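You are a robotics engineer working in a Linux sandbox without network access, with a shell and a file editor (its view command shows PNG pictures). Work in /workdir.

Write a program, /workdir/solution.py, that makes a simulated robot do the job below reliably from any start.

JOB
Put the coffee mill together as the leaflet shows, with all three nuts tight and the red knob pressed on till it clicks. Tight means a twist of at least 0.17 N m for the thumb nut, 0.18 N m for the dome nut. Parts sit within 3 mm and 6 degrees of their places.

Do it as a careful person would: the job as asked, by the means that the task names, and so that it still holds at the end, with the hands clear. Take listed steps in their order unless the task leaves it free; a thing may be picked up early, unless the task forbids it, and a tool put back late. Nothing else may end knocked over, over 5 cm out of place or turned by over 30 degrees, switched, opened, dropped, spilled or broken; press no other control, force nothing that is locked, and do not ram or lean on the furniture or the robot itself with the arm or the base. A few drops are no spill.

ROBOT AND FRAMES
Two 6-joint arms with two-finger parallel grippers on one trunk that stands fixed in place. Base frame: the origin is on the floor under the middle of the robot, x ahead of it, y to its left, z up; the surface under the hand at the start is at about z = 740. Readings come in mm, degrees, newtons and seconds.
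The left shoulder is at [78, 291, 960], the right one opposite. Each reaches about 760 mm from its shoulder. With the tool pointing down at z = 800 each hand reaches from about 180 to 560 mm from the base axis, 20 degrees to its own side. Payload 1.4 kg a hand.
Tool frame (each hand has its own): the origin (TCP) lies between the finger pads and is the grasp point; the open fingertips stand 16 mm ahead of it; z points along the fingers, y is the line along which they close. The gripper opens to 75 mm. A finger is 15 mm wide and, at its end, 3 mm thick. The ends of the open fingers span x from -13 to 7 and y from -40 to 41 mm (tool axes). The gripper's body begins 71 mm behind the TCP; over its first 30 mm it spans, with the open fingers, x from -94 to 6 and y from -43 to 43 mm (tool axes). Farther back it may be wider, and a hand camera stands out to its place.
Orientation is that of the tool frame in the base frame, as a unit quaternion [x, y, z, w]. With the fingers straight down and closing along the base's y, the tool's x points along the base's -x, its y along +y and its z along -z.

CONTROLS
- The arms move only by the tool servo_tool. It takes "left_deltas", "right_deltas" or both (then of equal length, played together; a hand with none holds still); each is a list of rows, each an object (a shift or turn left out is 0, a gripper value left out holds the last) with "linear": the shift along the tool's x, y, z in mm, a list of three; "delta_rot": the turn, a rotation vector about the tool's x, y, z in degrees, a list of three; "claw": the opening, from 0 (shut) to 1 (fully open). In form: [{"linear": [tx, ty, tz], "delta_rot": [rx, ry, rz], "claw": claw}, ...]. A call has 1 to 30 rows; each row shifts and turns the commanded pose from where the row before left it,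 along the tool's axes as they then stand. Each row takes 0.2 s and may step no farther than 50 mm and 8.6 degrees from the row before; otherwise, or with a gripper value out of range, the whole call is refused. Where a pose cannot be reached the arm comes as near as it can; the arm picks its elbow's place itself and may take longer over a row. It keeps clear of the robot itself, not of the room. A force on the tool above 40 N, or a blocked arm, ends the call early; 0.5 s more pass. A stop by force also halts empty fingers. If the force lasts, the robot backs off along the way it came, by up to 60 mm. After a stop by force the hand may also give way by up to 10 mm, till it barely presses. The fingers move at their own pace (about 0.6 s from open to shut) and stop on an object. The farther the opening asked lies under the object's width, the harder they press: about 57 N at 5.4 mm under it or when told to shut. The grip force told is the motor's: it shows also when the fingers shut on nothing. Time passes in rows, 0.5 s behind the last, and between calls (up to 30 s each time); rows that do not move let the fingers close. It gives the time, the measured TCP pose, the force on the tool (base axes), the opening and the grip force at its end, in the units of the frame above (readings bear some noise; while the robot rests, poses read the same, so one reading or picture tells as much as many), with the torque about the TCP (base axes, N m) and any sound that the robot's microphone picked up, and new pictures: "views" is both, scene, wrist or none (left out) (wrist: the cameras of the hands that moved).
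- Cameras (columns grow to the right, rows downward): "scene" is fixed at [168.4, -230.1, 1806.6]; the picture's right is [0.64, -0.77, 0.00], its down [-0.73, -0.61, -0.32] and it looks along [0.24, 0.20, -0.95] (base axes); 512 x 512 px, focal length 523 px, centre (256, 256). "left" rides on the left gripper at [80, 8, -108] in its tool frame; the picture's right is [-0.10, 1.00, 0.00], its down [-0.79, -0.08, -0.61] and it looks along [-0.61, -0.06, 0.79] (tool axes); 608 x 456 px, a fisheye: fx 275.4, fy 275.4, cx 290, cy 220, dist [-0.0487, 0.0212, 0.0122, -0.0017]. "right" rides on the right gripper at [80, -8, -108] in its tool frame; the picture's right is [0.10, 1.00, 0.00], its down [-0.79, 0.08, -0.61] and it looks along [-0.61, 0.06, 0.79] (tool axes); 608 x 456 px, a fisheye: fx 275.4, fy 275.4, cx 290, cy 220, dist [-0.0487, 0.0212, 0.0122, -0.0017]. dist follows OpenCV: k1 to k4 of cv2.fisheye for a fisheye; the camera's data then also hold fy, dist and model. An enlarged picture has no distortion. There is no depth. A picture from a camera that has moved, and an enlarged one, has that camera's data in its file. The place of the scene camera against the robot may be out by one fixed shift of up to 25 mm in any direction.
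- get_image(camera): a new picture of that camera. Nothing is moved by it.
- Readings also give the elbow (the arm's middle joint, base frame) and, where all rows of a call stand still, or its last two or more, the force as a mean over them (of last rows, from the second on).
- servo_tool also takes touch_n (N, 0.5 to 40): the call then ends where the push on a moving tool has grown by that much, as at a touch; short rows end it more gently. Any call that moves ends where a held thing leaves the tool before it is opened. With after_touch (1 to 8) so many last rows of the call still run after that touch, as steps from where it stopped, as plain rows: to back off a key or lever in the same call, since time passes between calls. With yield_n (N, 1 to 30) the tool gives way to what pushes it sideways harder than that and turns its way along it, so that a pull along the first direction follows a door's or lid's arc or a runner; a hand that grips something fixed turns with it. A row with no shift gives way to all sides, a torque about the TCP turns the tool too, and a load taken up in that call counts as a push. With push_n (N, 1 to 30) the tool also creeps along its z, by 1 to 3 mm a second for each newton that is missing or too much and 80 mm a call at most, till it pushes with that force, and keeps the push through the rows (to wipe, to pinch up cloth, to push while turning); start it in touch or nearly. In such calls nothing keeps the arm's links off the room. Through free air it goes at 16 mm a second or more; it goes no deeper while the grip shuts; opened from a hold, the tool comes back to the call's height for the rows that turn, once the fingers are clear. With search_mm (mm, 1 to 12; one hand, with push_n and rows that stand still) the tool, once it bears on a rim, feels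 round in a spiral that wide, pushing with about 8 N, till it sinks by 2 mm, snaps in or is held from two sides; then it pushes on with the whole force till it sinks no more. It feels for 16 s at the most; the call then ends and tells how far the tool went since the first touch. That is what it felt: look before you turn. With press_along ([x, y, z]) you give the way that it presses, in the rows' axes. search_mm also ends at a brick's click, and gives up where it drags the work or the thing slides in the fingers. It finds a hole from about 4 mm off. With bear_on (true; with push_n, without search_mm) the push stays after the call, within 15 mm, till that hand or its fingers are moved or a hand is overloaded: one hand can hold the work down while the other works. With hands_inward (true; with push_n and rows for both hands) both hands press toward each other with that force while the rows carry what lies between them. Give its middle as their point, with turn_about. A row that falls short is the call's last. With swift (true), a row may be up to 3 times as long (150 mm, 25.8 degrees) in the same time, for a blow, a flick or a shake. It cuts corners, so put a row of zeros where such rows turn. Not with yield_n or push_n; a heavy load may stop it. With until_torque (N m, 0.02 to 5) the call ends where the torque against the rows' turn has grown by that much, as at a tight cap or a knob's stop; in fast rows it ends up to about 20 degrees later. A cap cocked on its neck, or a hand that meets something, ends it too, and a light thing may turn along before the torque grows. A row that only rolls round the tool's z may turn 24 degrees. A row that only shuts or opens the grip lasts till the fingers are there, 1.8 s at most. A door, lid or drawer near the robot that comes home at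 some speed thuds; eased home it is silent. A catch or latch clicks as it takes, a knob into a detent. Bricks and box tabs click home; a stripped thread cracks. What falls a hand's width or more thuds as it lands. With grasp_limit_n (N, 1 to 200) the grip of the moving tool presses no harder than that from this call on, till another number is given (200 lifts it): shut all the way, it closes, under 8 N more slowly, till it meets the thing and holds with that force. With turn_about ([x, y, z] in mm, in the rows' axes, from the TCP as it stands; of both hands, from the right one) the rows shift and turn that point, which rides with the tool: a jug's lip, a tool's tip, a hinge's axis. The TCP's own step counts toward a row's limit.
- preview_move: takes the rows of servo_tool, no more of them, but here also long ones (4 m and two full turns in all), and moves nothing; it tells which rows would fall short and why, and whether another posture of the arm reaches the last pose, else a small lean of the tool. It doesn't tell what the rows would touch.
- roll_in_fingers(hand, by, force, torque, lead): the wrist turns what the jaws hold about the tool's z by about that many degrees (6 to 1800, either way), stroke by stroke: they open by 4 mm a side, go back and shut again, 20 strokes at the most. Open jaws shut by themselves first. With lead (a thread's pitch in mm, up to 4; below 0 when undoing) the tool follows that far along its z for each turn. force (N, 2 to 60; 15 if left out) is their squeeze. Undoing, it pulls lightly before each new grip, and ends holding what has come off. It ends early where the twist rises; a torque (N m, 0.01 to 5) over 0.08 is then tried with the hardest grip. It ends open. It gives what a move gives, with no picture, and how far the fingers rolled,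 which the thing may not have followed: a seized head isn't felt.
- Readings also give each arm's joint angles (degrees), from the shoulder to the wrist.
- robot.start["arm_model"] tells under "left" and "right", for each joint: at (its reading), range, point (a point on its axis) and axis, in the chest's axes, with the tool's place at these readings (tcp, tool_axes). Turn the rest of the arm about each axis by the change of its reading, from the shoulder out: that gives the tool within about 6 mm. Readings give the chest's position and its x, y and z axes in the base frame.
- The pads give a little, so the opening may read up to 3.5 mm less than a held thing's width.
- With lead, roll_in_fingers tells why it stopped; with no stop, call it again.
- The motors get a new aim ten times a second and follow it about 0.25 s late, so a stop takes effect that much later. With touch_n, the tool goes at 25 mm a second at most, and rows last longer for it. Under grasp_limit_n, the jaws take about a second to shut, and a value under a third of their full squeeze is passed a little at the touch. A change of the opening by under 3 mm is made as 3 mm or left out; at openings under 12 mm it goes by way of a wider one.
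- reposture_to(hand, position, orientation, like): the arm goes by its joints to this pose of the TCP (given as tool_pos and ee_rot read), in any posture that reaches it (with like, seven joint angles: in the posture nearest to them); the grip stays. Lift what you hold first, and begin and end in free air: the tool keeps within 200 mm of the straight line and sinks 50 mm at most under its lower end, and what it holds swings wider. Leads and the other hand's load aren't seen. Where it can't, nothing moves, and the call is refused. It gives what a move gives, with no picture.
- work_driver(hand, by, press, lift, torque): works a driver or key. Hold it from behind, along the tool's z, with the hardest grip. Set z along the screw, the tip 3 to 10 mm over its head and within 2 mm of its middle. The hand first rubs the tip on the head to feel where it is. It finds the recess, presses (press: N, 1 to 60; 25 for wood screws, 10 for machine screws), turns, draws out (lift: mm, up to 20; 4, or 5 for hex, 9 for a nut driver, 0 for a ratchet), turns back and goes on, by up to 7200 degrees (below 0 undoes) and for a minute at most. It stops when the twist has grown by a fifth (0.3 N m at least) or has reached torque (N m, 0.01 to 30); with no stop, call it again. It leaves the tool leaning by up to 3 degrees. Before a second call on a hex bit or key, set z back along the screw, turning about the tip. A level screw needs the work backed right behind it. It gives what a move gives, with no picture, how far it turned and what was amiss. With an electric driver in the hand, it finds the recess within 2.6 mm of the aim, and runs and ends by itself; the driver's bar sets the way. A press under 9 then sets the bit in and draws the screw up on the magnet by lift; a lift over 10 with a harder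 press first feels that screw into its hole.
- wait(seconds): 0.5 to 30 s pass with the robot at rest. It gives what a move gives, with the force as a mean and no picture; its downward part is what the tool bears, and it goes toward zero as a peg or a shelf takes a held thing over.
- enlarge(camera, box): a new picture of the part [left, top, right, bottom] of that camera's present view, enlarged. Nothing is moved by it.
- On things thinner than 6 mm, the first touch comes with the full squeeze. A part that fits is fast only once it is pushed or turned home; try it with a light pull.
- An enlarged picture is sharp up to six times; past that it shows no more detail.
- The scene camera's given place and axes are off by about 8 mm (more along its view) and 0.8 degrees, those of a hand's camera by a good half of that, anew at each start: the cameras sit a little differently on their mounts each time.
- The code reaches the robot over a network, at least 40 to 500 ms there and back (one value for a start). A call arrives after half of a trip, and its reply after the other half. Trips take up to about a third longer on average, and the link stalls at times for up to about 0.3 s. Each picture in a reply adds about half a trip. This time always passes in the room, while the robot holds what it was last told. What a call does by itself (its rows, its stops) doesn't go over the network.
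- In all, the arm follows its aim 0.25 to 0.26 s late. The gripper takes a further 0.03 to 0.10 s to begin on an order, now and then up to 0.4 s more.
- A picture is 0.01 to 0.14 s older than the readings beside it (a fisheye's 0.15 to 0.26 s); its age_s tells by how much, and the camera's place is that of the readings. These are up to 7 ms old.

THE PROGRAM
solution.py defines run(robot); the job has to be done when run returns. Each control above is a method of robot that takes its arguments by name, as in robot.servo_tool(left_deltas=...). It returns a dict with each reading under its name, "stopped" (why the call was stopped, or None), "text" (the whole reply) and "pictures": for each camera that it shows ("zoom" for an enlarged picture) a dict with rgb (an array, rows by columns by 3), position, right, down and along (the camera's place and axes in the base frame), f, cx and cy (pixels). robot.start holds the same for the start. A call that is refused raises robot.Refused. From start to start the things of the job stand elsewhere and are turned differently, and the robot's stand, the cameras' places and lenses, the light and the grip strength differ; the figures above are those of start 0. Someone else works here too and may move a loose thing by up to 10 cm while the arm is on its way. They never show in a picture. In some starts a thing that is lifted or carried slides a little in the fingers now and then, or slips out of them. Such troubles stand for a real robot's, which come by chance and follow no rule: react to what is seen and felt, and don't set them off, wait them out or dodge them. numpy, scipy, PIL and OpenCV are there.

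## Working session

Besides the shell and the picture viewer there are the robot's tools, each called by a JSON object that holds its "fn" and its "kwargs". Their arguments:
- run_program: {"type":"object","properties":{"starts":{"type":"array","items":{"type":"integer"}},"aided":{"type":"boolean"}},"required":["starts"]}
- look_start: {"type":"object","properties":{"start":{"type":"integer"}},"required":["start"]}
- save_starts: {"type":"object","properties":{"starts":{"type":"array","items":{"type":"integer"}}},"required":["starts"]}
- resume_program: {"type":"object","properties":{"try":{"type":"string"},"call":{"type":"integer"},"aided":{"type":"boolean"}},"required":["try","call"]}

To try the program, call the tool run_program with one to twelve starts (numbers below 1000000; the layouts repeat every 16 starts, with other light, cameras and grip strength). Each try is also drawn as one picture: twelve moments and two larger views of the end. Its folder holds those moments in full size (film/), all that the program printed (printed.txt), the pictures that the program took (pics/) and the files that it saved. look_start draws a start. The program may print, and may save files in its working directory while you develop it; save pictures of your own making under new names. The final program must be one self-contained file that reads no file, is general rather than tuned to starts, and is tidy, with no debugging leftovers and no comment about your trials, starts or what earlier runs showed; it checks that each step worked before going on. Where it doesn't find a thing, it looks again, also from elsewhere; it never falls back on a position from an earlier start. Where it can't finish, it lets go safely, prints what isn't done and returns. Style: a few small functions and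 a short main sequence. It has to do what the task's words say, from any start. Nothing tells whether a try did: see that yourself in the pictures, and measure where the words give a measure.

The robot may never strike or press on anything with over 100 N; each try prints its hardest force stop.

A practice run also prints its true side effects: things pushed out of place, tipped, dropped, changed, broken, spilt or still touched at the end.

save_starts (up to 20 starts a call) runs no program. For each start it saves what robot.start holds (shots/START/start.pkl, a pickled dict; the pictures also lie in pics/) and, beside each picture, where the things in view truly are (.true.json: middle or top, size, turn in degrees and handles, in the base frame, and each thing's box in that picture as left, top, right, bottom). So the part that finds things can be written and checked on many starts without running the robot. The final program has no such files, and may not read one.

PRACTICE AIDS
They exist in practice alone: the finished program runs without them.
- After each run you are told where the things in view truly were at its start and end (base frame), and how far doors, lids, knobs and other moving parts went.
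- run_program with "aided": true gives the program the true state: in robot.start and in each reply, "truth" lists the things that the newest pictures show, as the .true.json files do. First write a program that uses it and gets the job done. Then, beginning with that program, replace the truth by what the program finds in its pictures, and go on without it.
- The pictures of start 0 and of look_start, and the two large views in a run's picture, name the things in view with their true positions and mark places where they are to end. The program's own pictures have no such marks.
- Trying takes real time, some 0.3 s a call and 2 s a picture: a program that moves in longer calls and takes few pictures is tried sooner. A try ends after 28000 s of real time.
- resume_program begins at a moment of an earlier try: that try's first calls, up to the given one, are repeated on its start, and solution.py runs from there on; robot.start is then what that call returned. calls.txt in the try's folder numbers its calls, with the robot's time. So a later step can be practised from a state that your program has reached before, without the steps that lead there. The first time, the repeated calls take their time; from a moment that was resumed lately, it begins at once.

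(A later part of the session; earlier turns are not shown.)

```bash
cd /workdir; cat src/a_geometry.py src/d_arm.py src/f_world.py
```

```text
"""Puts the coffee mill together in the order of its leaflet.

Parts are found by fitting their outlines to the hand cameras' pictures. Sightings of the case
calibrate the arms, and every step is looked at before the next one begins. Units: mm, degrees, N.
"""
from contextlib import suppress
from functools import cache
from itertools import islice, product

import cv2
import numpy as np
from scipy.spatial import ConvexHull
from scipy.spatial.transform import Rotation

MAT = 740.0
inv, norm = np.linalg.inv, np.linalg.norm


class Failed(Exception):
    """A step did not work."""


class Slipped(Failed):
    """What the fingers held has left them."""


# ---------------------------------------------------------------- geometry

def unit(v):
    return v / (norm(v, axis=-1, keepdims=True) + 1e-12)


def frame(place=(0, 0, 0), turn=(0, 0, 0)):
    """A pose from a position and a rotation vector."""
    pose = np.eye(4)
    pose[:3, :3] = cv2.Rodrigues(np.radians(np.array(turn, float)))[0]
    pose[:3, 3] = place
    return pose


def shift(x=0, y=0, z=0):
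    return frame((x, y, z))


def turn(x=0, y=0, z=0):
    return frame(turn=(x, y, z))


def twist(six):
    return frame(six[:3], six[3:])


def untwist(pose):
    return np.r_[pose[:3, 3], Rotation.from_matrix(pose[:3, :3]).as_rotvec(degrees=True)]


def apply(pose, points):
    return np.asarray(points, float) @ pose[:3, :3].T + pose[:3, 3]


def between(a, b, share):
    step = untwist(inv(a) @ b)
    return a @ twist(step * share)


def wrap(angle, period=360):
    return (angle + period / 2) % period - period / 2


def heading(vector):
    return np.degrees(np.arctan2(vector[1], vector[0]))


def lean(pose):
    """The angle between a pose's z and the vertical."""
    return np.degrees(np.arccos(np.clip(pose[2, 2], -1, 1)))


def above(pose, height):
    return shift(z=height) @ pose


def about(place, rotation):
    """A turn about a place."""
    return frame(place, rotation) @ frame(-np.asarray(place))


def on_mat(x, y, yaw=0):
    return frame((x, y, MAT), (0, 0, yaw))


def pointing(place, yaw, tilt):
    """A tool pose, fingers down but leaning by tilt toward the heading yaw."""
    return frame(place, (0, 0, yaw)) @ turn(y=180 - tilt)


def slopes(function, at, step=1e-3):
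    """The Jacobian of a function by differences."""
    value = function(at)
    return np.stack([(function(at + step * d) - value) / step for d in np.eye(len(at))], -1)


# ---------------------------------------------------------------- kinematics

SIDES = {"left": 1, "right": -1}
RANGES = np.array([[-80, 80], [-88, 118], [20, 175], [-88, 88], [-88, 88], [-118, 118]], float)
AXES = (2, 1, 1, 1, 0, 2)
LINKS = ([0, 0, 0], [20, 0, 0], [0, 0, 264], [245, 0, 60], [0, 0, -74], [0, 0, 0])
ZEROS = (0, 0, -90, -90, 0, 0)
FLANGE = frame((-44, 0, -166.3), (0, 180, 0))
MASSES = ((1, [0, 0, 132], 1.2), (2, [120, 0, 50], 1.0), (3, [20, 0, -40], 0.45), (4, [0, 0, -10], 0.4),
          (5, [0, 0, -70], 0.7))


def shoulder(side):
    return np.array([60.0, 300.0 * SIDES[side], 960.0])


def chain(side, joints):
    """The frames of the six joints and of the tool."""
    frames = [frame(shoulder(side))]
    for link, axis, zero, angle in zip(LINKS, AXES, ZEROS, joints):
        frames.append(frames[-1] @ frame(link, np.eye(3)[axis] * (angle + zero)))
    return np.array(frames[1:] + [frames[-1] @ FLANGE])


def forward(side, joints):
    return chain(side, joints)[-1]


def inverse(side, pose):
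    """The joint angles for a tool pose; not-a-number where it is too far."""
    wrist = pose @ inv(FLANGE)
    swing = heading(wrist[:3, 3] - shoulder(side))
    wrist = turn(z=-swing) @ frame(-shoulder(side)) @ wrist
    pitch, bend, roll = Rotation.from_matrix(wrist[:3, :3]).as_euler("YXZ", degrees=True)
    x, _, z = wrist[:3, 3] - apply(turn(y=pitch), LINKS[4]) - LINKS[1]
    upper, fore = norm(LINKS[2]), norm(LINKS[3])
    cosine = (x * x + z * z - upper ** 2 - fore ** 2) / (2 * upper * fore)
    if abs(cosine) > 1:
        return np.full(6, np.nan)
    knee = np.arccos(cosine)
    lift = heading([z, x]) - heading([upper + fore * cosine, fore * np.sin(knee)])
    elbow = np.degrees(knee) + heading(LINKS[3][::2])
    return np.array([swing, lift, elbow, pitch + 180 - lift - elbow, bend, roll])


def leeway(joints):
    """How far the joints are from their limits."""
    return np.nan_to_num(np.minimum(joints - RANGES[:, 0], RANGES[:, 1] - joints).min(), nan=-99)


def torques(frames, place, force, moment=(0, 0, 0)):
    """The joint torques (N m) of a force at a place and a moment."""
    axes = frames[np.arange(6), :3, AXES]
    return ((np.cross(place - frames[:6, :3, 3], force) / 1000 + moment) * axes).sum(1)


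def own_weight(side, joints):
    frames = chain(side, joints)
    return sum(torques(frames, apply(frames[link], at), [0, 0, -9.81 * mass]) * (np.arange(6) <= link)
               for link, at, mass in MASSES)
# ---------------------------------------------------------------- one arm

# An arm's errors: joint offsets, give per N m, play, the place of its base and that of its camera.
USUAL_ERRORS = np.r_[np.zeros(6), 0, 0.055, 0.03, 0.28, 0.6, 0, 0.17, 0.06, 0.03, 0.03, 0.11, 0.07,
                     0, 0, -2, 0, -1.15, 0, np.zeros(6)]
ERROR_SPREAD = np.r_[0.8, 1, 1, 3.5, 2.5, 3, 0.001, 0.03, 0.06, 0.2, 0.3, 0.001, np.full(6, 0.035),
                     4, 4, 2, 0.35, 0.35, 0.1, 3, 3, 4, 0.35, 0.35, 0.35]
FRICTION = np.array([0.3, 1.15, 0.9, 0.85, 0.7, 0.6])
SUBSETS = [np.flatnonzero([n >> joint & 1 for joint in range(6)]) for n in range(1, 64)]
STIFFNESS = np.array([1.4, 1.4, 1.4, 0.165, 0.165, 0.165])
LAG = np.array([0, 0, 0, 0.45, 0.45, 0.45])  # by how many rows the wrist trails the other joints
OPEN, NO_LOAD = 75.0, (np.zeros(3), 0)


def camera_pose(picture):
    axes = np.array([picture["right"], picture["down"], picture["along"]]).T
    return frame(picture["position"], Rotation.from_matrix(axes).as_rotvec(degrees=True))


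class Arm:
    """Moves a soft arm by its joints, against their friction, and tells where it truly is."""

    def __init__(self, robot, side):
        self.robot, self.side, self.errors = robot, side, USUAL_ERRORS.copy()
        self.reply = robot.start
        self.joints = self.order = inverse(side, self.reading(robot.start))
        self.flank, self.drag = np.zeros(6), np.array([-FRICTION, FRICTION])
        self.width, self.load, self.busy = OPEN, NO_LOAD, False
        self.bound_for, self.haven, self.shunned, self.clicks = None, None, [], 0
        self.lens = robot.start["pictures"][side]
        self.mount = inv(self.reading(robot.start)) @ camera_pose(self.lens)
        self.fingers = inv(self.mount)

    def find_fingers(self, views):
        """Measures where the open fingers sit before the camera, in pictures with different backgrounds."""
        views = [View(self.lens | {"rgb": rgb}, self.mount) for rgb in [self.lens["rgb"]] + [view.rgb for view in views]]
        hand, holds = hand_shape(OPEN), within(5, 0.3)
        guesses = [frame(self.mount[:3, 2] * depth) for depth in range(-14, 15, 2)]
        poses = [seek(view, hand, guesses, 12, holds, tries=15, slack=0.7)[0] for view in views]
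        pose, found = best(fit(views, hand, pose, holds) for pose in poses)
        log("fingers", self.side, found, pose[:3, 3], [round(norm(other[:3, 3] - pose[:3, 3]), 1) for other in poses])
        if found < 0.6:
            raise Failed("the fingers are not to be seen")
        self.fingers = inv(self.mount) @ pose

    def reading(self, reply):
        rotation = Rotation.from_quat(reply[self.side + "_ee_rot"])
        return frame(reply[self.side + "_tool_pos"], rotation.as_rotvec(degrees=True))

    def camera(self, joints=None, flank=None, errors=None):
        joints, flank = self.joints if joints is None else joints, self.flank if flank is None else flank
        offset, give, play, base, mount = (self.errors if errors is None else errors).reshape(5, 6)
        true = joints + offset + give * own_weight(self.side, joints) - play * flank
        root = frame(shoulder(self.side))
        return root @ twist(base) @ inv(root) @ forward(self.side, true) @ self.mount @ twist(mount)

    def hand(self, joints=None, flank=None):
        return self.camera(joints, flank) @ self.fingers

    @property
    def pose(self):
        return self.hand()

    def body(self):
        return Thing("hand", self.pose, gripper(round(self.width)))

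    def off_trunk(self, joints, width):
        """How much nearer to the trunk the robot would let the hand come."""
        return gap(apply(forward(self.side, joints), gripper(width).skin), TRUNK.solids) - 4

    def solve(self, goal):
        """The joint readings at which the hand truly is at the goal."""
        aim = goal @ inv(self.hand()) @ forward(self.side, self.joints)
        for _ in range(3):
            joints = inverse(self.side, aim)
            if np.isnan(joints).any():
                break
            aim = aim @ inv(self.hand(joints, np.zeros(6))) @ goal
        return inverse(self.side, aim)

    def track(self, joints):
        play = USUAL_ERRORS[12:18]
        self.flank, self.joints = (self.flank + (joints - self.joints) / play).clip(-1, 1), joints

    def note(self, reply):
        self.track(inverse(self.side, self.reading(reply)))
        self.width, self.reply = reply[self.side + "_grip_width"], reply
        log("joints", self)

    def ask(self, control, **arguments):
        try:
            reply = getattr(self.robot, control)(**arguments)
        except self.robot.Refused as refusal:
            raise Failed(f"{control} was refused: {refusal}") from refusal
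        self.clicks += any(sound in str(reply.get("heard")) for sound in ("click", "snap"))
        return reply

    def sag(self, joints):
        """How far the joints give under the load: a weight at a point of the hand."""
        frames, (point, weight) = chain(self.side, joints), self.load
        return torques(frames, apply(frames[-1], point), [0, 0, -weight]) / STIFFNESS

    def send(self, orders, width=None, **options):
        """Plays commanded joint angles as rows, after setting the jaws to a width."""
        rows = [] if width is None else [{"claw": float(np.clip(width / OPEN, 0, 1))}]
        for order in (order - self.sag(order) for order in orders):
            first, whole = self.order, untwist(inv(forward(self.side, self.order)) @ forward(self.side, order))
            count = int(max(norm(whole[:3]) / 45, norm(whole[3:]) / (24 if options.get("swift") else 8))) + 1
            for k in range(1, count + 1):
                last, self.order = self.order, first + (order - first) * k / count
                step = untwist(inv(forward(self.side, last)) @ forward(self.side, self.order))
                rows.append({"linear": step[:3].tolist(), "delta_rot": step[3:].tolist()})
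        for k in range(0, len(rows), 30):
            self.note(self.ask("servo_tool", **{self.side + "_deltas": rows[k:k + 30]}, **options))
            trouble = self.reply["stopped"] or any("out of reach" in key for key in self.reply) and "out of reach"
            if trouble:
                self.order = self.joints
                self.resync()
                raise (Slipped if "left the tool" in trouble else Failed)(f"the {self.side} arm was held up: {trouble}")

    def follow(self, path, **options):
        """Leads the joints along a path, ahead of it by their friction and their lag."""
        orders, last, lead = [], self.joints, self.order + self.sag(self.joints) - self.joints
        if min(leeway(joints) for joints in path) < min(0, leeway(self.joints) - 1):
            raise Failed(f"the {self.side} arm can't reach there")
        for joints, following in zip(path, [*path[1:], path[-1]]):
            lead = (lead + 8 * (joints - last)).clip(*self.drag * 0.9)
            orders.append(joints + lead + LAG * (following - last) / 2)
            last = joints
        self.send(orders + [last + lead, last + lead, last + self.drag.mean(0)], **options)

    def short_of(self, goal):
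        """The widest angle that a joint before the roll has to turn for the hand to be at the goal."""
        return np.nan_to_num(abs(self.solve(goal) - self.joints)[:5].max())

    def straight(self, goal, step=12):
        """The joint path of a straight line."""
        start = self.hand()
        way = untwist(inv(start) @ goal)
        count = int(max(norm(way[:3]) / step, norm(way[3:]) / 5, self.short_of(goal) / 2.2)) + 1
        return [self.solve(between(start, goal, k / count)) for k in range(1, count + 1)]

    def way(self, pose, point, weights):
        """The weighted shift of a point of the hand and its turn, from here to a pose, in the room's axes."""
        now = self.pose
        return np.r_[apply(pose, point) - apply(now, point), untwist(pose @ inv(now))[3:]] * weights

    def nudge(self, goal, point, weights):
        """One pulse toward the goal, by the few joints that help most."""
        rates = slopes(lambda joints: self.way(self.hand(joints), point, weights), self.joints)
        wanted = self.way(goal, point, weights)
        options = []
        for subset in SUBSETS:
            step = np.zeros(6)
            step[subset] = np.linalg.lstsq(rates[:, subset], wanted, rcond=None)[0]
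            scatter = (0.09 * FRICTION ** 0.5 * (step != 0) + 0.15 * abs(step)) * norm(rates, axis=0)
            options.append((norm(wanted - rates @ step) ** 2 + norm(scatter) ** 2, tuple(step)))
        step, before = np.array(min(options)[1]), self.joints
        way_of, up = np.sign(step), (step > 0).astype(int)
        step += (way_of - self.flank) * abs(way_of) * self.errors[12:18]
        rest = self.drag.mean(0)
        pulse = before + step + np.where(way_of, 1.1 * self.drag[up, range(6)], rest)
        self.send([pulse, pulse, before + step + rest])
        short = (before + step - self.joints) * abs(way_of)
        stuck = way_of * (abs(self.joints - before) < 0.05)
        self.drag[up, range(6)] += (0.4 * short + 0.03 * stuck).clip(-0.2, 0.2)
        self.drag = self.drag.clip([-2.2 * FRICTION, 0.2 * FRICTION], [-0.2 * FRICTION, 2.2 * FRICTION])

    def settle(self, goal, tolerance, point=(0, 0, 0), weights=(1, 1, 1, 0.5, 0.5, 0.5)):
        """Nudges the hand till this point of it is where the goal has it."""
        if self.short_of(goal) > 1.5:
            self.move(goal)
        if self.short_of(goal) > 4:
            raise Failed(f"the {self.side} hand has caught on something")
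        for _ in range(8):
            if norm(self.way(goal, point, weights)) < tolerance:
                break
            self.nudge(goal, point, weights)

    def move(self, goal, tolerance=None):
        self.follow(self.straight(goal))
        if tolerance:
            self.settle(goal, tolerance)

    def relax(self):
        """Stops pushing."""
        self.send([self.joints + self.drag.mean(0)])

    def jaws(self, width):
        self.send([], width)

    def resync(self):
        """Makes the robot's commanded pose the present one, as rows add up small errors."""
        pose = forward(self.side, self.joints)
        with suppress(Failed):
            self.note(self.ask("reposture_to", hand=self.side, position=pose[:3, 3].tolist(),
                               orientation=Rotation.from_matrix(pose[:3, :3]).as_quat().tolist(),
                               like=self.reply[self.side + "_joint angles"]))
            self.order = inverse(self.side, pose)

    def look(self, place=None, radius=0):
        """A picture from the hand's camera: all of it, or enlarged to so many mm round a place."""
        camera = self.camera()
        if place is None:
            picture = self.ask("get_image", camera=self.side)["pictures"][self.side]
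        else:
            middle = View(self.lens, camera).project(np.array(place, float)).clip(50, (558, 406))
            half = np.clip(self.lens["f"] * np.arctan2(radius, norm(place - camera[:3, 3])), 50, 170)
            box = np.r_[middle - half, middle + half].clip(0, (608, 456, 608, 456))
            picture = self.ask("enlarge", camera=self.side, box=[int(edge) for edge in box])["pictures"]["zoom"]
        view = View(picture, camera, hand_shape(round(self.width)).placed(self.pose))
        view.arm, view.joints, view.flank = self, self.joints, self.flank
        return view


def swing(start, goal, step=4.0):
    """The joint path that turns all joints evenly."""
    count = int(abs(goal - start).max() / step) + 1
    return [start + (goal - start) * k / count for k in range(1, count + 1)]
# ---------------------------------------------------------------- the things, and moving among them

HEIGHTS = (0, 30, 60, 100, 150, 200)


class Thing:
    """A shape that lies on the mat, or rides on a hand or on the case."""

    def __init__(self, kind, pose, shape=None):
        self.kind, self.shape, self.carrier, self.local = kind, shape or SHAPES[kind], None, pose
        self.reach, self.centre = self.shape.radius(), self.shape.middle()
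        self.seat, self.fitted, self.astray = None, False, False

    @property
    def pose(self):
        return self.local if self.carrier is None else self.carrier.pose @ self.local

    def put(self, pose, carrier=None):
        self.carrier, self.local = carrier, pose if carrier is None else inv(carrier.pose) @ pose

    def seen_at(self, pose):
        """Notes where it was seen; a round thing's spin doesn't show."""
        spin = untwist(inv(self.pose) @ pose)[5] * (self.kind not in PERIODS)
        self.put(pose @ turn(z=-spin), self.carrier)

    def mounted(self):
        return isinstance(self.carrier, Thing)

    def middle(self):
        return apply(self.pose, self.centre)

    def skin(self):
        return apply(self.pose, self.shape.skin)

    def solids(self):
        return self.shape.placed(self.pose)

    def gap(self, points):
        """Roughly the least distance of the points from it, up to 40 mm."""
        points = apply(inv(self.pose), points)
        near = points[(abs(points - self.centre) < self.shape.skin.max(0) - self.centre + 40).all(1)]
        return min(gap(near, self.shape.solids), 40) if len(near) else 40


def bearing(arm, place):
    return heading(place[:2] - shoulder(arm.side)[:2])


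def lookout(arm, inward=-20, distance=240):
    """A high posture, turned toward the middle by so many degrees; by default out of the way."""
    yaw = -SIDES[arm.side] * inward
    place = apply(frame(shoulder(arm.side), (0, 0, yaw)), (distance, 0, 80))
    return inverse(arm.side, pointing(place, yaw, 10))


def raised(arm, joints, height):
    """The posture with the tool so much higher, leaning and drawn back as far as that needs."""
    pose = forward(arm.side, joints)
    inward = unit((shoulder(arm.side) - pose[:3, 3]) * [1, 1, 0])
    height = min(height, max(0, 1080 - pose[2, 3]))
    for back in range(0, 240 if height else 0, 10):
        leaning = about(pose[:3, 3], np.cross((0, 0, 1), inward) * min(back, 40) / 4) @ pose
        higher = inverse(arm.side, frame(inward * max(0, back - 40) + [0, 0, height]) @ leaning)
        if leeway(higher) > 2:
            return higher
    return joints


def arches(arm, goal):
    """Ever higher joint paths to a goal."""
    for height in HEIGHTS:
        up, down = ([raised(arm, end, rung) for rung in np.linspace(0, height, height // 50 + 2)] for end in (arm.joints, goal))
        stops = up + down[::-1]
        steps = [joints for a, b in zip(stops, stops[1:]) if norm(b - a) > 0.01 for joints in swing(a, b)]
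        yield np.array([arm.joints, *steps[:-1], goal])


def swerved(path, step, chance):
    """The path with a random swerve round one of its steps."""
    before, after = np.minimum(chance.integers(2, 20, 2), (step, len(path) - 1 - step))
    bump = np.interp(range(len(path)), [step - before, step, step + after], [0, 1, 0])
    swerve = np.outer(bump, chance.normal(0, chance.uniform(0.3, 1.6) * min(before, after), 6))
    return (path + swerve).clip(np.minimum(path, RANGES[:, 0] + 3), np.maximum(path, RANGES[:, 1] - 3))


class Bench:
    """Knows where everything is and moves the arms clear of it."""

    def __init__(self, arms, case):
        self.arms, self.case, self.trunk = arms, Thing("case", case), Thing("trunk", np.eye(4), TRUNK)
        self.things, self.bounds, self.reserved = [self.case, self.trunk], None, np.zeros(GRID.shape[:2], bool)
        self.last_seen, self.mishaps = self.case.middle(), 0

    def named(self, kind):
        return [thing for thing in self.things if thing.kind == kind]

    def fitted(self, *kinds):
        return [thing for kind in kinds for thing in self.named(kind) if thing.fitted]

    def loose(self):
        return [thing for thing in self.things if thing.kind in KIT and thing.carrier is None]

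    def carried(self, carrier):
        return [thing for thing in self.things if thing.carrier is carrier]

    def inside(self, margin):
        """The cells that lie on the mat by this margin."""
        return (abs(GRID[..., :2] - self.bounds.mean(0)) < np.ptp(self.bounds, axis=0) / 2 - margin).all(2)

    def other(self, arm):
        return self.arms[1 - self.arms.index(arm)]

    def obstacles(self, but):
        """The things, and a hand that holds the work."""
        return [thing for thing in self.things if thing not in but] + [arm.body() for arm in self.arms if arm.busy]

    def solids(self, but=()):
        return [planes for thing in self.obstacles(but) for planes in thing.solids()]

    def room(self, points, but=()):
        return min(thing.gap(points) for thing in self.obstacles(but))

    def crowding(self, arm, path):
        """At each step of a path, by what share the hand and its load have less room than they should."""
        load, hands = self.carried(arm), np.array([arm.hand(joints) for joints in path])
        skin = np.vstack([arm.body().shape.skin] + [apply(thing.local, thing.shape.skin) for thing in load])
        room = np.array([min(self.room(points, load), points[:, 2].min() - MAT, arm.off_trunk(joints, round(arm.width)))
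                         for joints, points in zip(path, (apply(hand, skin) for hand in hands))])
        wanted = np.minimum(*(room[end] - 1 + 0.15 * norm(hands[:, :3, 3] - hands[end, :3, 3], axis=1) for end in (0, -1)))
        return (wanted.clip(None, 20) - room).clip(0) / wanted.clip(3, 20)

    def route(self, arm, goal):
        """A joint path over or round whatever is in the way."""
        routes, chance = [], np.random.default_rng(self.mishaps)
        for path in arches(arm, goal):
            routes.append((self.crowding(arm, path), path))
            if not routes[-1][0].any():
                return path[1:]
        for count in range(240):
            routes.sort(key=lambda route: route[0].max() + route[0].sum() / 10)
            if routes[0][0].max() < 0.3 + count / 400:
                break
            rank = chance.integers(len(routes)) // 2
            crowding, path = routes[rank]
            path = swerved(path, crowding.argmax(), chance)
            routes[rank] = min(routes[rank], (self.crowding(arm, path), path), key=lambda route: route[0].max() + route[0].sum() / 10)
        log("route", arm.side, count, routes[0][0].max())
        return routes[0][1][1:]

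    def park(self, arm):
        arm.haven = None
        if abs(arm.joints - lookout(arm)).max() > 6:
            arm.follow(self.route(arm, lookout(arm)))

    def travel(self, arm, goal):
        """Takes a hand through free air to a pose or to joint angles, with the other one out of the way."""
        goal = arm.solve(goal) if goal.ndim == 2 else goal
        if leeway(goal) < 0:
            raise Failed(f"the {arm.side} arm can't reach there")
        if not self.other(arm).busy:
            self.park(self.other(arm))
        arm.bound_for, arm.haven = arm.hand(goal), None
        arm.follow(self.route(arm, goal))
        arm.haven = arm.pose

    def watch(self, place, radius, but=(), aside=0):
        """Takes a camera to where it sees a place, if it can from so far aside, and gives its picture."""
        points = place + np.array([(0, 0, 25), (25, 0, 5), (-25, 0, 5), (0, 25, 5), (0, -25, 5), (0, 0, 60)])
        options, solids, aside = [], self.solids(but), (aside + 40 * self.mishaps) % 80
        for arm, by, (tilt, away) in product(self.arms, (0, -40, 40), ((0, 160), (15, 165), (30, 185), (45, 225), (55, 330))):
            pose = pointing(place, bearing(arm, place) + by, tilt) @ shift(z=-away)
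            if not arm.busy and leeway(inverse(arm.side, pose)) > 0 and leeway(arm.solve(pose)) > 3:
                seen = 1 - hidden(points, apply(pose, arm.mount[:3, 3]), solids).mean()
                room = min(self.room(apply(pose, gripper(OPEN).skin)), arm.off_trunk(arm.solve(pose), OPEN) + 10)
                options.append((seen - tilt / 200 - abs(abs(by) - aside) / 400 - norm(arm.pose[:3, 3] - place) / 2000
                                - max(0, 25 - room), arm, pose))
        if not options:
            raise Failed("no camera gets there")
        _, arm, pose = max(options, key=lambda option: option[0])
        self.travel(arm, pose)
        return arm.look(place + (0, 0, 20), radius)
```

```bash
cd /workdir; cat src/j_fitting.py; cat dev/dev.py; cat dev/l.sh dev/v.sh dev/nuts.py dev/build.py
```

```text
# ---------------------------------------------------------------- fitting the parts

# kind: what it is fitted to, its seat's height on that, the heights over the seat at which it meets something,
# how much its turn matters
SEATS = {
    "drawer": ("case", 13.8, [105.6], 0.8), "spindle": ("case", 79, [11], 0), "ring burr": ("case", 90, [10], 0.4),
    "hopper": ("case", 100, [60, 12], 1), "thumb nut": ("case", 102.5, [9.5], 0),
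    "bush": ("spindle", 54.5, [58.5, 8.5], 0), "lid": ("spindle", 68, [14], 0), "collar": ("spindle", 82, [31], 0),
    "crank": ("spindle", 93, [20], 0.25), "dome nut": ("spindle", 104.6, [8.4], 0), "knob": ("crank", 8.2, [17.4], 0),
}
DRAWER_LEFT_OUT, HUB = 42, (0, 0, 5.3)


def drooping(pose):
    """The ways a crank can hang on its square."""
    return [pose @ about(HUB, (0, droop, 0)) for droop in (0, 3, 6)]


def sagging(pose, out):
    """The ways the drawer can hang when it is so far out."""
    return [pose @ about((0, out - 8, 0), (sag, 0, 0)) for sag in (range(0, 14, 2) if out > 40 else [0])]


def see_crank(bench, view, span=12):
    """Measures where the crank points and how it hangs, and by its hub where the spindle is; tells whether it was seen."""
    crank, spindle, clamped = bench.named("crank")[0], bench.named("spindle")[0], bool(bench.fitted("dome nut"))
    shape, others = Shape().add(crank.shape), bench.solids([crank, *bench.fitted("knob")])
    for knob in bench.fitted("knob"):
        shape.add(knob.shape, knob.seat.local)
    holds = hinged(shape, HUB, within(0.8, (0.2, 0.2, 8) if clamped else (1, 2, 8)))

    def poses(turns):
        hubs = (bench.case.pose @ frame((0, 0, 172), (0, 0, heading(crank.local[:3, 0]) + by)) for by in turns)
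        return [pose for hub in hubs for pose in drooping(hub)[:1 if clamped else None]]

    fits = [fit([view], shape, pose, holds, 1.5, others) for pose in poses([0])]
    if best(fits)[1] < 0.8 and not any(arm.busy for arm in bench.arms):
        guesses = likeliest(view, shape, poses(np.arange(-span, span, 1.5)), 4, others, 2)
        fits += [fit([view], shape, pose, holds, 1.5, others) for pose in guesses]
    pose, found = best(fits)
    log("base", Thing("crank", crank.pose, shape), view, pose, found, others, untwist(inv(poses([0])[0]) @ pose), heading((inv(bench.case.pose) @ pose)[:3, 0]))
    if found > 0.4:
        crank.put(pose, bench.case)
        spindle.local = shift(*apply(crank.local, HUB)[:2], 79)
    return found > 0.4


def see_spindle(bench, view):
    """Measures how the spindle leans."""
    if bench.fitted("crank"):
        return see_crank(bench, view)
    spindle = bench.named("spindle")[0]
    others, holds = bench.solids([spindle]), hinged(spindle.shape, (0, 0, 10), within(0.3, (0.6, 0.6, 8)))
    pose, found, _ = fit([view], spindle.shape, spindle.pose, holds, 1.0, others)
    log("base", spindle, view, pose, found, others)
    if found > 0.4:
        spindle.put(pose, bench.case)


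class Seat:
    """The place on the mill where a part belongs."""

    def __init__(self, bench, part, place):
        base, level, self.entries, self.keyed = SEATS[part.kind]
        self.bench, self.part, self.base = bench, part, bench.named(base)[0]
        self.local, self.axis = shift(*place, level), turn(x=90 * (part.kind == "drawer"))
        self.clear = self.entries[0] + (20 if part.kind == "drawer" else 12)
        if part.kind != "spindle" and not any(place):
            self.clear = 12 + SPINDLE_TIP + MAT - self.pose()[2, 3]

    def pose(self, height=0, x=0, y=0, yaw=0):
        """The part's pose so far from the seat."""
        return self.base.pose @ self.local @ self.axis @ frame((x, y, height), (0, 0, yaw)) @ inv(self.axis)

    def miss(self):
        return untwist(inv(self.pose() @ self.axis) @ self.part.pose @ self.axis)

    def reached(self):
        """Tells whether the part was last seen on the seat."""
        miss = self.miss()
        return self.part.mounted() and norm(miss[:2]) < 3 and abs(miss[2]) < 4 and norm(miss[3:5]) < 9

    def centre_on(self, base):
        """Puts the seat on the axis of another part."""
        local = inv(base.pose) @ self.pose()
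        self.base, self.local = base, frame((0, 0, local[2, 3]), (0, 0, heading(local[:3, 0])))

    def find(self, view):
        """Takes the seat to be where this picture shows it."""
        see_mill(self.bench, view, self.part)
        if self.base.kind in ("spindle", "crank"):
            see_spindle(self.bench, view)

    def see(self, view, span, enough=0.6):
        """Finds the part on its way to the seat, within a span of where it was."""
        part, bench, miss = self.part, self.bench, self.miss()
        self.find(view)
        aside, turns = 2 if part.kind == "knob" else 0.7, 0.7 if part.kind == "drawer" else (2, 2, 5)
        holds = hinged(part.shape, (0, 0, 0), within((aside, aside, 3), turns, self.axis))
        others, was = bench.solids([part]), np.clip(miss[2], 0, self.clear)
        heights = np.arange(max(0, was - span), min(was + span, self.clear), 2)
        guesses = [self.pose(height, yaw=miss[5]) for height in heights]
        if part.kind == "crank":
            guesses = [pose for guess, by in product(guesses, range(-10, 11, 2)) for pose in drooping(guess @ turn(z=by))]
            guesses = likeliest(view, part.shape, guesses, 12, others)
        if part.kind == "drawer":
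            guesses = [pose for height in heights for pose in sagging(self.pose(height), height)]
        pose, found = best(fit([view], part.shape, guess, holds, 1.5, others) for guess in guesses)
        log("mounted", part, view, pose, found, others, untwist(inv(self.pose()) @ pose))
        if found < enough:
            raise Lost(part, "is not on the mill")
        part.put(pose, self.base if part.kind == "knob" else bench.case)
        if part.kind == "hopper" and self.reached():
            part.local = frame((*part.local[:2, 3], TOP), (0, 0, heading(part.local[:3, 0])))

    def watch(self, span, enough=0.6, aside=0):
        """Takes a camera to the seat and looks for the part there."""
        place = apply(self.pose(), self.part.centre * (self.part.kind != "drawer"))
        self.see(self.bench.watch(place, 95, self.bench.carried(self.bench.case), aside), span, enough)


class Fitting:
    """Brings a part to its seat, by pictures that show them both."""

    def __init__(self, bench, part, yaws, place=(0, 0), usable=lambda grip: slant(grip.pose) < 50):
        """Fetches the part and holds it before the seat at this place, turned by one of the yaws."""
        seat, short = Seat(bench, part, place), DRAWER_LEFT_OUT * (part.kind == "drawer")
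        goals, before = [seat.pose(short, yaw=yaw) for yaw in yaws], seat.pose()
        goal = fetch(bench, part, goals, (before @ seat.axis)[:3, 2] * (seat.clear - short), usable)
        seat.local = seat.local @ turn(z=heading((inv(before) @ goal)[:3, 0]))
        self.bench, self.part, self.arm, self.seat, part.seat = bench, part, part.carrier, seat, seat
        self.nose, self.weights = np.zeros(3), (1, 1, 0.3, 0.25, 0.25, 0.02 + seat.keyed)
        if part.kind == "drawer":
            self.nose, self.weights = np.array([0, seat.entries[0], 0]), (1, 1, 1, 0.6, 0.6, seat.keyed)
        bench.travel(self.arm, self.hand(seat.clear))
        self.look()
        self.arm.settle(self.hand(seat.clear), 2)

    def hand(self, *offset):
        """The hand's pose that has the part so far from its seat."""
        return self.seat.pose(*offset) @ inv(self.part.local)

    def height(self):
        return self.seat.miss()[2]

    def look(self):
        view = self.arm.look(apply(self.part.pose, self.nose * 0.6), 80 + 0.4 * norm(self.nose))
        self.seat.find(view)
        if not see_held(self.bench, view, self.part):
            raise Failed(f"the {self.part.kind} is not in the fingers as it was")
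        log("miss", self.seat.miss())

    def aim(self, height, tolerance):
        for _ in range(3):
            self.arm.settle(self.hand(height), tolerance, apply(self.part.local, self.nose), self.weights)
            self.look()
            if norm(self.arm.way(self.hand(height), apply(self.part.local, self.nose), self.weights)) < 1.5 * tolerance:
                break

    def lower(self, height, enough, radii=(1, 2, 3)):
        """Goes in toward a height, and feels round if the part catches; tells whether it got far enough."""
        self.arm.move(self.hand(height))
        for radius in radii:
            log("lower", height, self.seat.miss())
            if self.height() < enough:
                return True
            lightly = max(height, self.height() - 4)
            self.arm.follow([self.arm.solve(self.hand(lightly, radius * np.cos(a), radius * np.sin(a)))
                             for a in np.radians(range(0, 405, 45))] + [self.arm.solve(self.hand(height))])
        log("lower", height, self.seat.miss())
        return self.height() < enough

    def enter(self, entry, depth=7):
        for _ in range(3):
            self.arm.move(self.hand(entry + 4))
            self.aim(entry + 3, 0.6)
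            if self.lower(entry - depth, entry - depth / 2):
                return
        raise Failed(f"the {self.part.kind} does not go in")

    def slide(self, height):
        """Slides the part on till it is so far from its seat; tells whether it got there."""
        while self.height() > height + 16 and self.lower(self.height() - 14, self.height() - 10):
            pass
        return self.lower(height - 2, height + 2.5)

    def leave(self):
        """Lets go, draws the fingers clear and looks where the part is."""
        tips = apply(self.arm.pose, (0, 0, 16))[2] - MAT
        over_spindle = norm(self.arm.pose[:2, 3] - self.bench.case.pose[:2, 3]) < 40
        let_go(self.arm, self.part, (0, 0, max(25, (SPINDLE_TIP + 12 - tips) * over_spindle)), self.bench.case)
        self.seat.see(self.arm.look(self.part.middle(), 40 + max(45, self.part.reach)), 15)


def seated(part):
    return part.seat is not None and part.seat.reached()


def mount(bench, part, yaws=ROUND):
    """Slides a part down to its seat."""
    if not seated(part):
        fitting = Fitting(bench, part, yaws)
        for entry in fitting.seat.entries:
            fitting.enter(entry)
            if part.kind == "bush":
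                fitting.seat.centre_on(bench.named("hopper")[0])
                fitting.slide(14)
        fitting.slide(0)
        fitting.leave()
    if not seated(part):
        raise Failed(f"the {part.kind} is not on its seat")
"""development harness: counts calls, logs views, saves states"""
import sys,os,pickle,time,subprocess
os.environ['OMP_NUM_THREADS']=os.environ['OPENBLAS_NUM_THREADS']='1'
sys.path.insert(0,'/workdir/dev')
if 'runs' not in os.getcwd(): subprocess.run([sys.executable,'/workdir/dev/build.py'])
import mill
from mill import *
cv2.setNumThreads(1)
np.set_printoptions(precision=2,suppress=True,linewidth=220)
class Proxy:
    def __init__(s,robot): s.robot=robot; s.start=robot.start; s.n=0; s.Refused=robot.Refused; s.truth={}; s.see(robot.start)
    def see(s,r):
        for t in r.get('truth') or []: s.truth.setdefault(t['name'],{})[0 if t['name']!='thumb nut' else tuple(t['centre'])]=t
    def __getattr__(s,k):
        if k.startswith('__') or k=='robot': raise AttributeError(k)
        def f(**kw):
            r=getattr(s.robot,k)(**kw); s.n+=1; s.see(r); s.last=r; return r
        return f
    def __getstate__(s): return dict(n=s.n,truth=s.truth,start=None)
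    def __setstate__(s,d): s.__dict__.update(d)
def _vstate(s):
    d=dict(s.__dict__); d['rgb']=cv2.imencode('.png',d['rgb'])[1]; d.pop('vivid'); d['grains']={}; d['copies']={}; return d
def _vset(s,d):
    View.__init__(s,dict(rgb=cv2.imdecode(d.pop('rgb'),1),f=0,cx=0,cy=0),None); s.__dict__.update(d)
View.__getstate__=_vstate; View.__setstate__=_vset
def save(name,obj): pickle.dump(obj,open(name+'.pkl','wb'))
def load(path): return pickle.load(open(path,'rb'))
def draw(v,shape,T,others=(),im=None):
    if im is None: im=(255*(v.rgb[:,:,::-1]/255.)**.7).astype(np.uint8).copy()
    P,u,n=v.edges(shape,T,others)
    if len(u):
        e,w=v.match(u,n,2)
        for p,ee,ww in zip(u,e,w): cv2.circle(im,tuple((p*16).astype(int)),12,(0,255,0) if abs(ee)<1.5 and ww>.3 else(255,0,255),-1,cv2.LINE_AA,4)
    return im
def plain(v): return (255*(v.rgb[::-1,::-1,::-1]/255.)**.7).astype(np.uint8).copy()
NAMES={'case':'mill case','drawer':'grounds drawer','spindle':'burr spindle','ring burr':'ring burr','hopper':'copper hopper','bush':'bearing bush','lid':'hopper lid','collar':'notched collar','crank':'mill crank','thumb nut':'thumb nut','dome nut':'dome nut','knob':'crank knob'}
def true_pose(name,t): return on_mat(*t['centre'][:2],t['yaw'])@shift(*{'drawer':(0,-39),'crank':(-41,0)}.get(name,(0,0)))
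def _tstate(s):
    d=dict(s.__dict__)
    if s.kind in SHAPES: d['shape']=None
    return d
def _tset(s,d):
    s.__dict__.update(dict(seat=None,astray=False)|d)
    if s.shape is None: s.shape=SHAPES[s.kind]
Thing.__getstate__=_tstate; Thing.__setstate__=_tset
MISHAPS=[]; ROBOT=[None]; COUNT=[0]
def _log(tag,*a):
    n=ROBOT[0].n if ROBOT[0] else 0
    if tag=='joints':
        r=a[0].reply; sd=a[0].side
        if ROBOT[0]: open('joints.txt','a').write(' '.join('%.3f'%x for x in [n,r.get('clock',0),SIDES[sd],*a[0].joints,*a[0].order,*r[sd+'_contact_force'],*r[sd+'_ft_torque'],a[0].width])+'\n')
    elif tag=='done':
        if ROBOT[0]: mark(str(sum(t.fitted for t in a[1].things)),a[1]); print('== done',a[0],'clock',ROBOT[0].last.get('clock'))
    elif tag=='mishap':
        tb=traceback.extract_tb(a[0].__traceback__); say(f'[{n}] !!',a[0],'<'+' '.join(f.name for f in tb[2:])+'>')
        if not isinstance(a[0],Failed): print(traceback.format_exc())
        MISHAPS.append(1)
        if len(MISHAPS)>8 or time.process_time()>750: raise RuntimeError('capped')
    elif len(a)>1 and isinstance(a[1],View):
        part,v,T,found,others=a[:5]; COUNT[0]+=1
        d=untwist(inv(part.pose@frame(part.shape.middle()))@T@frame(part.shape.middle()))
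        print(f'[{n}] {tag} {part.kind} #{COUNT[0]} found {found:.2f} moved {np.round(d,1)} at {np.round(T[:3,3],1)} lean {lean(T):.1f}',*a[5:])
        if ROBOT[0]:
            os.makedirs('v',exist_ok=True); cv2.imwrite(f'v/{COUNT[0]:03d}.jpg',draw(v,part.shape,T,others)[::-1,::-1])
    else: print(f'[{n}] {tag}',*[np.round(x,2) if isinstance(x,(float,np.ndarray)) else x for x in a])
mill.log=log=_log
def begin(robot,state=None):
    """returns proxy and bench; state: path of a checkpoint"""
    robot=Proxy(robot); ROBOT[0]=robot; sys.stdout=open('log.txt','a',buffering=1)
    if state is None: return robot,None
    robot.n,b=load('/workdir/runs/'+state+'.pkl')
    for a in b.arms: a.robot=robot; a.__dict__.update(dict(haven=None,bound_for=None,shunned=[],clicks=0)|a.__dict__); a.reply=robot.start
    b.__dict__.setdefault('last_seen',b.case.middle()); b.mishaps=0
    for t in b.named('trunk'): t.shape=TRUNK
    return robot,b
def mark(name,b): save(name,(ROBOT[0].n,b)); print('== checkpoint',name,ROBOT[0].n)
def peek(name,arm,place=None,radius=0):
    v=arm.look(place,radius); os.makedirs('v',exist_ok=True); cv2.imwrite(f'v/{name}.jpg',plain(v)); return v
def _astate(s):
    d=dict(s.__dict__); d['reply']=None; d['lens']={k:(v if k!='rgb' else np.zeros((456,608,3),np.uint8)[:456]) for k,v in d['lens'].items()}; return d
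Arm.__getstate__=_astate
import traceback
def attempt(f,*a,**k):
    try: f(*a,**k); return True
    except Exception as e: print('!!',traceback.format_exc()); say('!!',ROBOT[0].n,repr(e)); return False
def brief(r,side): return {k:v for k,v in r.items() if k not in('text','pictures','truth') and not k.startswith(('chest','left' if side=='right' else 'right')) and 'elbow' not in k}
START=int(os.getcwd().split('start')[-1]) if 'start' in os.getcwd() else -1
def say(*a): print(*a); print(*a,file=sys.__stdout__)

def full(robot):
    robot,_=begin(robot); _s=mill.survey; first=[1]
    def survey(b,*a):
        _s(b,*a)
        if first: first.pop(); mark('0',b); missing(b) and say('missing',missing(b))
    mill.survey=survey
    _note=Arm.note
    def note(s,r):
        _note(s,r)
        if r.get('heard'): print(f'[{robot.n}] SOUND',r['heard'])
    Arm.note=note
    attempt(mill.run,robot); say(open('log.txt').read().strip().split('\n')[-1][:100] if 0 else [l for l in open('log.txt') if l.startswith(('Stopped','The mill'))],'cpu',round(time.process_time()))
#!/bin/bash
# l.sh RUN from to: compact log
awk -v a=$2 -v b=$3 '{ if (match($0,/^\[[0-9]+\]/)) n=substr($0,2,RLENGTH-2)+0; if (n>=a && n<=b) print }' /workdir/runs/$1/log.txt | grep -v -E "route|^  File|^    |Traceback|^$" | sed -E 's/\[ +/[/g; s/ +/ /g; s/ \]/]/g; s/\. / /g; s/\.\]/]/g; s/found //; s/moved /d/' | cut -c1-${W:-150}
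#!/bin/bash
# v.sh COLS SCALE [run dir] [names...]: montage of logged overlays
d=${3:-$(ls -d /workdir/runs/* | tail -1)}; [ -d "$d" ] || d=$(ls -d /workdir/runs/$3* | tail -1)
c=$1; s=$2; shift; shift; shift
if [ $# -gt 0 ]; then f=""; for n in "$@"; do f="$f $(ls $d/v/$n.jpg)"; done; else f=$(ls $d/v/*.jpg); fi
python /workdir/dev/m.py $c $s $f
import sys,re,glob
for run in sorted(glob.glob(f'/workdir/runs/{sys.argv[1]}_start*')):
    print(run.split('/')[-1]); cur=[]
    for l in open(run+'/log.txt'):
        m=re.match(r'\[(\d+)\] (stroke|firm) (\S+) (\S+)',l)
        if m: cur.append(('' if m[2]=='firm' else 's')+f'{float(m[3])*100:.0f}')
        elif 'slipped off' in l: cur.append('SLIP')
        elif re.match(r'\[\d+\] nut ',l):
            h=re.findall(r'\[([^\]]*)\]',l)[-1].split()[2]; cur.append(f'(h{float(h):.1f})')
        elif '!!' in l and cur: cur.append('!!')
        elif l.startswith('== done') and cur:
            k=[i for i,c in enumerate(cur) if re.fullmatch(r'-?\d+',c)]
            print('  ',l.split()[2],' '.join(cur[max(0,(k[0] if k else len(cur))-5):])[-260:]); cur=[]
import glob,sys,re
src='\n\n'.join(open(f).read().rstrip('\n')+'\n' for f in sorted(glob.glob('/workdir/src/*.py')))
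open('/workdir/dev/mill.py','w').write(src+'\n\ndef log(*a): pass\n')
if len(sys.argv)>1: open('/workdir/solution.py','w').write(re.sub(r'(?m)^ *log\(.*\n','',src))
```

```bash
cd /workdir/dev; grep -n "!!\|== " ../runs/038_start41/log.txt | cut -c1-200; W=170 ./l.sh 038_start41 1150 2000 | tail -80
```

```text
43:== checkpoint 0 85
94:== checkpoint 1 185
95:== done drawer clock None
139:== checkpoint 2 255
140:== done spindle clock None
163:== checkpoint 3 305
164:== done ring burr clock None
200:== checkpoint 4 365
201:== done hopper clock None
269:== checkpoint 5 485
270:== done thumb nut clock 1093.7
355:== checkpoint 6 616
356:== done thumb nut clock 1357.6
390:== checkpoint 7 658
391:== done bush clock None
443:== checkpoint 8 715
444:== done lid clock None
468:== checkpoint 9 747
469:== done collar clock None
499:== checkpoint 10 789
500:== done crank clock None
570:== checkpoint 11 902
571:== done dome nut clock 1952.9
581:[929] !! the knob lies where no grip serves <assemble mount_knob __init__ fetch carry>
589:[958] !! the knob lies where no grip serves <assemble mount_knob __init__ fetch carry>
597:[987] !! the knob lies where no grip serves <assemble mount_knob __init__ fetch carry>
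605:[1016] !! the knob lies where no grip serves <assemble mount_knob __init__ fetch carry>
613:[1045] !! the knob lies where no grip serves <assemble mount_knob __init__ fetch carry>
621:[1074] !! the knob lies where no grip serves <assemble mount_knob __init__ fetch carry>
687:== checkpoint 12 1211
688:== done knob clock None
[1154] locate knob #330 0.79 d[-1.9 -3.5 -0.3 -0.1 0 -0] at [308.2 -112.6 739.7] lean 0.1
[1154] fetch knob left 8.0 (np.float64(0.92), np.float64(0.81))
[1161] locate knob #331 0.80 d[-2.7 -6.1 1.9 0.3 -0.1 0.2] at [313.2 -108.3 741.6] lean 0.2
[1165] locate knob #332 0.73 d[1 2 1.8 0.3 -0.1 0.4] at [311.4 -109.7 743.5] lean 0.5
[1167] shut knob 26.0 [-0.01 0.14 0.28 0.16 0.01 0.03]
[1169] slipped knob #333 0.76 d[-0.2 0.8 -1.1 -1.4 -0.5 10] at [310.4 -108.8 760.4] lean 1.6
[1169] refit knob #334 0.75 d[-0.3 0.2 -0.6 0.5 -0.2 -0] at [310.6 -109 760.8] lean 1.0
[1172] refit mill #335 0.91 d[-3.3 -0.5 1.7 -0.1 0 -0.1] at [295.1 41.2 740.6] lean 0.2
[1172] base crank #336 0.89 d[-0.1 0.1 0.3 -0 -0 -0.2] at [295.4 41.3 912.4] lean 0.2 [0.4 -0.05 -0.13 0.01 0.01 -0.18] -0.6569046474723176
[1172] refit knob #337 0.88 d[0.5 0.7 -1 0 -0.2 0] at [294 -47.4 947.1] lean 0.8
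[1172] miss [5.44 4.22 26.2 0.27 -0.55 0.21]
[1185] refit mill #338 0.92 d[0.6 0.3 0.2 -0 0.1 -0] at [295.4 40.8 740.8] lean 0.1
[1185] base crank #339 0.89 d[-0.1 -0.1 -0.1 -0 -0 0.1] at [295.6 40.6 912.6] lean 0.1 [0.26 -0.19 -0.2 0 0 0.1] -0.5533811891970786
[1185] refit knob #340 0.91 d[-0.1 -0 0 -0.5 0.1 0] at [292.7 -39.9 941.2] lean 0.8
[1185] miss [-0.78 -1.46 20.38 -0.63 -0.14 -1.06]
[1187] refit mill #341 0.95 d[-0.2 -0.1 -0.6 -0 0.1 -0] at [295.2 41.1 740.2] lean 0.2
[1187] base crank #342 0.89 d[-0.1 -0 -0 -0 0 0] at [295.5 40.7 912] lean 0.2 [0.2 -0.22 -0.22 0 0.01 0.02] -0.5348170877677504
[1187] refit knob #343 0.90 d[0 0.1 -0.1 0 -0 0] at [293.5 -41.2 940.4] lean 0.6
[1187] miss [-0.18 -0.07 20.34 -0.29 -0.37 -1.09]
[1188] lower 10.4 [-0.14 -0.39 10.17 -0.07 0.09 0.22]
[1189] lower 1 [0.41 -0.08 1.79 0.15 -0.18 0.11]
[1193] refit mill #344 0.96 d[-0.7 0.3 0.6 -0 0.1 0.1] at [295.4 41.9 740.8] lean 0.3
[1193] base crank #345 0.85 d[0.2 -0.3 0 0 -0 0.1] at [295.4 41.1 912.6] lean 0.3 [0.39 -0.6 -0.2 0 -0 0.08] -0.4555540093194811
[1193] mounted knob #346 0.91 d[0.5 -0.6 0.4 0.5 0.4 0.1] at [293.1 -41.2 922.7] lean 0.5 [0.45 -0.37 2.11 0.67 0.21 0.11]
[1197] refit mill #347 0.79 d[0.6 0.7 -1.5 0.1 0.1 0] at [296.2 41.4 739.3] lean 0.3
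[1197] base crank #348 0.73 d[-0.3 0.1 0.4 -0 -0 0.2] at [296 40.6 911.6] lean 0.3 [0.1 -0.62 0.25 -0.01 -0.01 0.2] -0.2568250855771808
[1197] mounted knob #349 0.94 d[-0.9 0.3 0.8 -0.2 -0.3 0] at [294.6 -41 922.4] lean 0.2 [-0.32 -0.16 2.95 0.43 -0.11 0.11]
[1200] refit mill #350 0.89 d[0.8 -1 -0.6 0.1 0.1 -0.1] at [295.4 40.8 738.8] lean 0.3
[1200] base crank #351 0.82 d[-0 0.5 0 -0 -0 0.1] at [295.3 39.7 911] lean 0.3 [0.08 -0.16 0.26 -0.01 -0.01 0.1] -0.15248067985153788
[1200] mounted knob #352 0.94 d[-0.2 0 0 -0.2 0.1 0] at [293.9 -41.8 921.7] lean 0.2 [-0.53 -0.17 2.97 0.23 -0.02 0.11]
[1203] press 6 [0.06 -0.49 2.18 0.08 -0.23 -0.03] [-2.4, 3.0, 4.5] 0
[1204] press 10 [-0.69 -1.66 0.87 -0.16 0.15 0.18] [-2.2, 3.0, 7.9] 0
[1205] press 14 [-1.45 -2.86 -0.45 -0.53 0.36 0] [-0.3, 0.5, 11.5] 0
[1206] press 18 [-1.88 -3.88 -1.08 -0.84 0.49 0.01] [0.5, -1.8, 16.4] 0
[1207] press 22 [-1.35 -4.82 -1.95 -1.08 0.35 -0.04] [-0.7, 0.4, 17.9] 0
[1208] SOUND snap
[1208] press 26 [-1.07 -6.71 -4.52 -1.62 0.3 -0.1] [-0.1, -1.7, 22.2] 1
[1211] refit mill #353 0.88 d[-1.5 0.6 0.2 0 -0 0] at [296 42.3 739] lean 0.3
[1211] base crank #354 0.93 d[0.4 -1.3 -0.2 0 -0 -1.5] at [295.5 40.7 911] lean 0.3 [0.53 -0.4 0.02 -0 -0.01 -1.53] -1.6783439512712075
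[1211] mounted knob #355 0.93 d[0.3 -0.9 -2 0.4 0.3 -0] at [291.2 -40.5 919.8] lean 0.7 [-0.29 -0.94 1 0.61 0.33 0.11]
== checkpoint 12 1211
== done knob clock None
[1213] refit mill #356 0.85 d[-0.5 0.1 0.7 0.1 0 0.1] at [296.2 42.8 739.7] lean 0.4
[1213] base crank #357 0.94 d[-0 0.2 0.1 0 0 -0.1] at [295.8 41.3 911.9] lean 0.4 [0.52 -0.11 0.12 0.02 -0.01 -0.09] -1.7730837888714241
[1213] crank -1.77 1.77
[1217] refit mill #358 0.82 d[0.6 1.2 0.1 -0.4 -0.1 0.1] at [296.9 42.1 739.9] lean 0.4
[1217] base crank #359 0.90 d[-0.3 -0.7 0.1 -0 -0 0] at [297 41 912] lean 0.4 [0.25 -0.86 0.18 0.01 -0.02 0.04] -1.7343028249949999
[1232] refit mill #360 0.77 d[1.8 -3.8 -0.6 0.2 0.1 -0.5] at [293.3 40.5 739.3] lean 0.4
[1232] base crank #361 0.92 d[0.2 1.1 -0.1 0 -0 0.8] at [293.4 39 911.3] lean 0.4 [0.41 -0.33 0.07 0.02 -0.02 0.8] 0.7979035556881932
[1232] crank 0.8 -0.8
[1234] refit mill #362 0.81 d[-1.7 3.3 0.2 0.7 0.2 0.3] at [297.6 42.3 739.5] lean 0.8
[1234] mounted drawer #363 0.80 d[0.2 -0 0.1 -0.1 0 -0.1] at [234.4 42.1 751.3] lean 0.9 [1.03 -1.06 0.45 -0.26 0.37 0.27]
The mill is together.
['The mill is together.\n'] cpu 464
```

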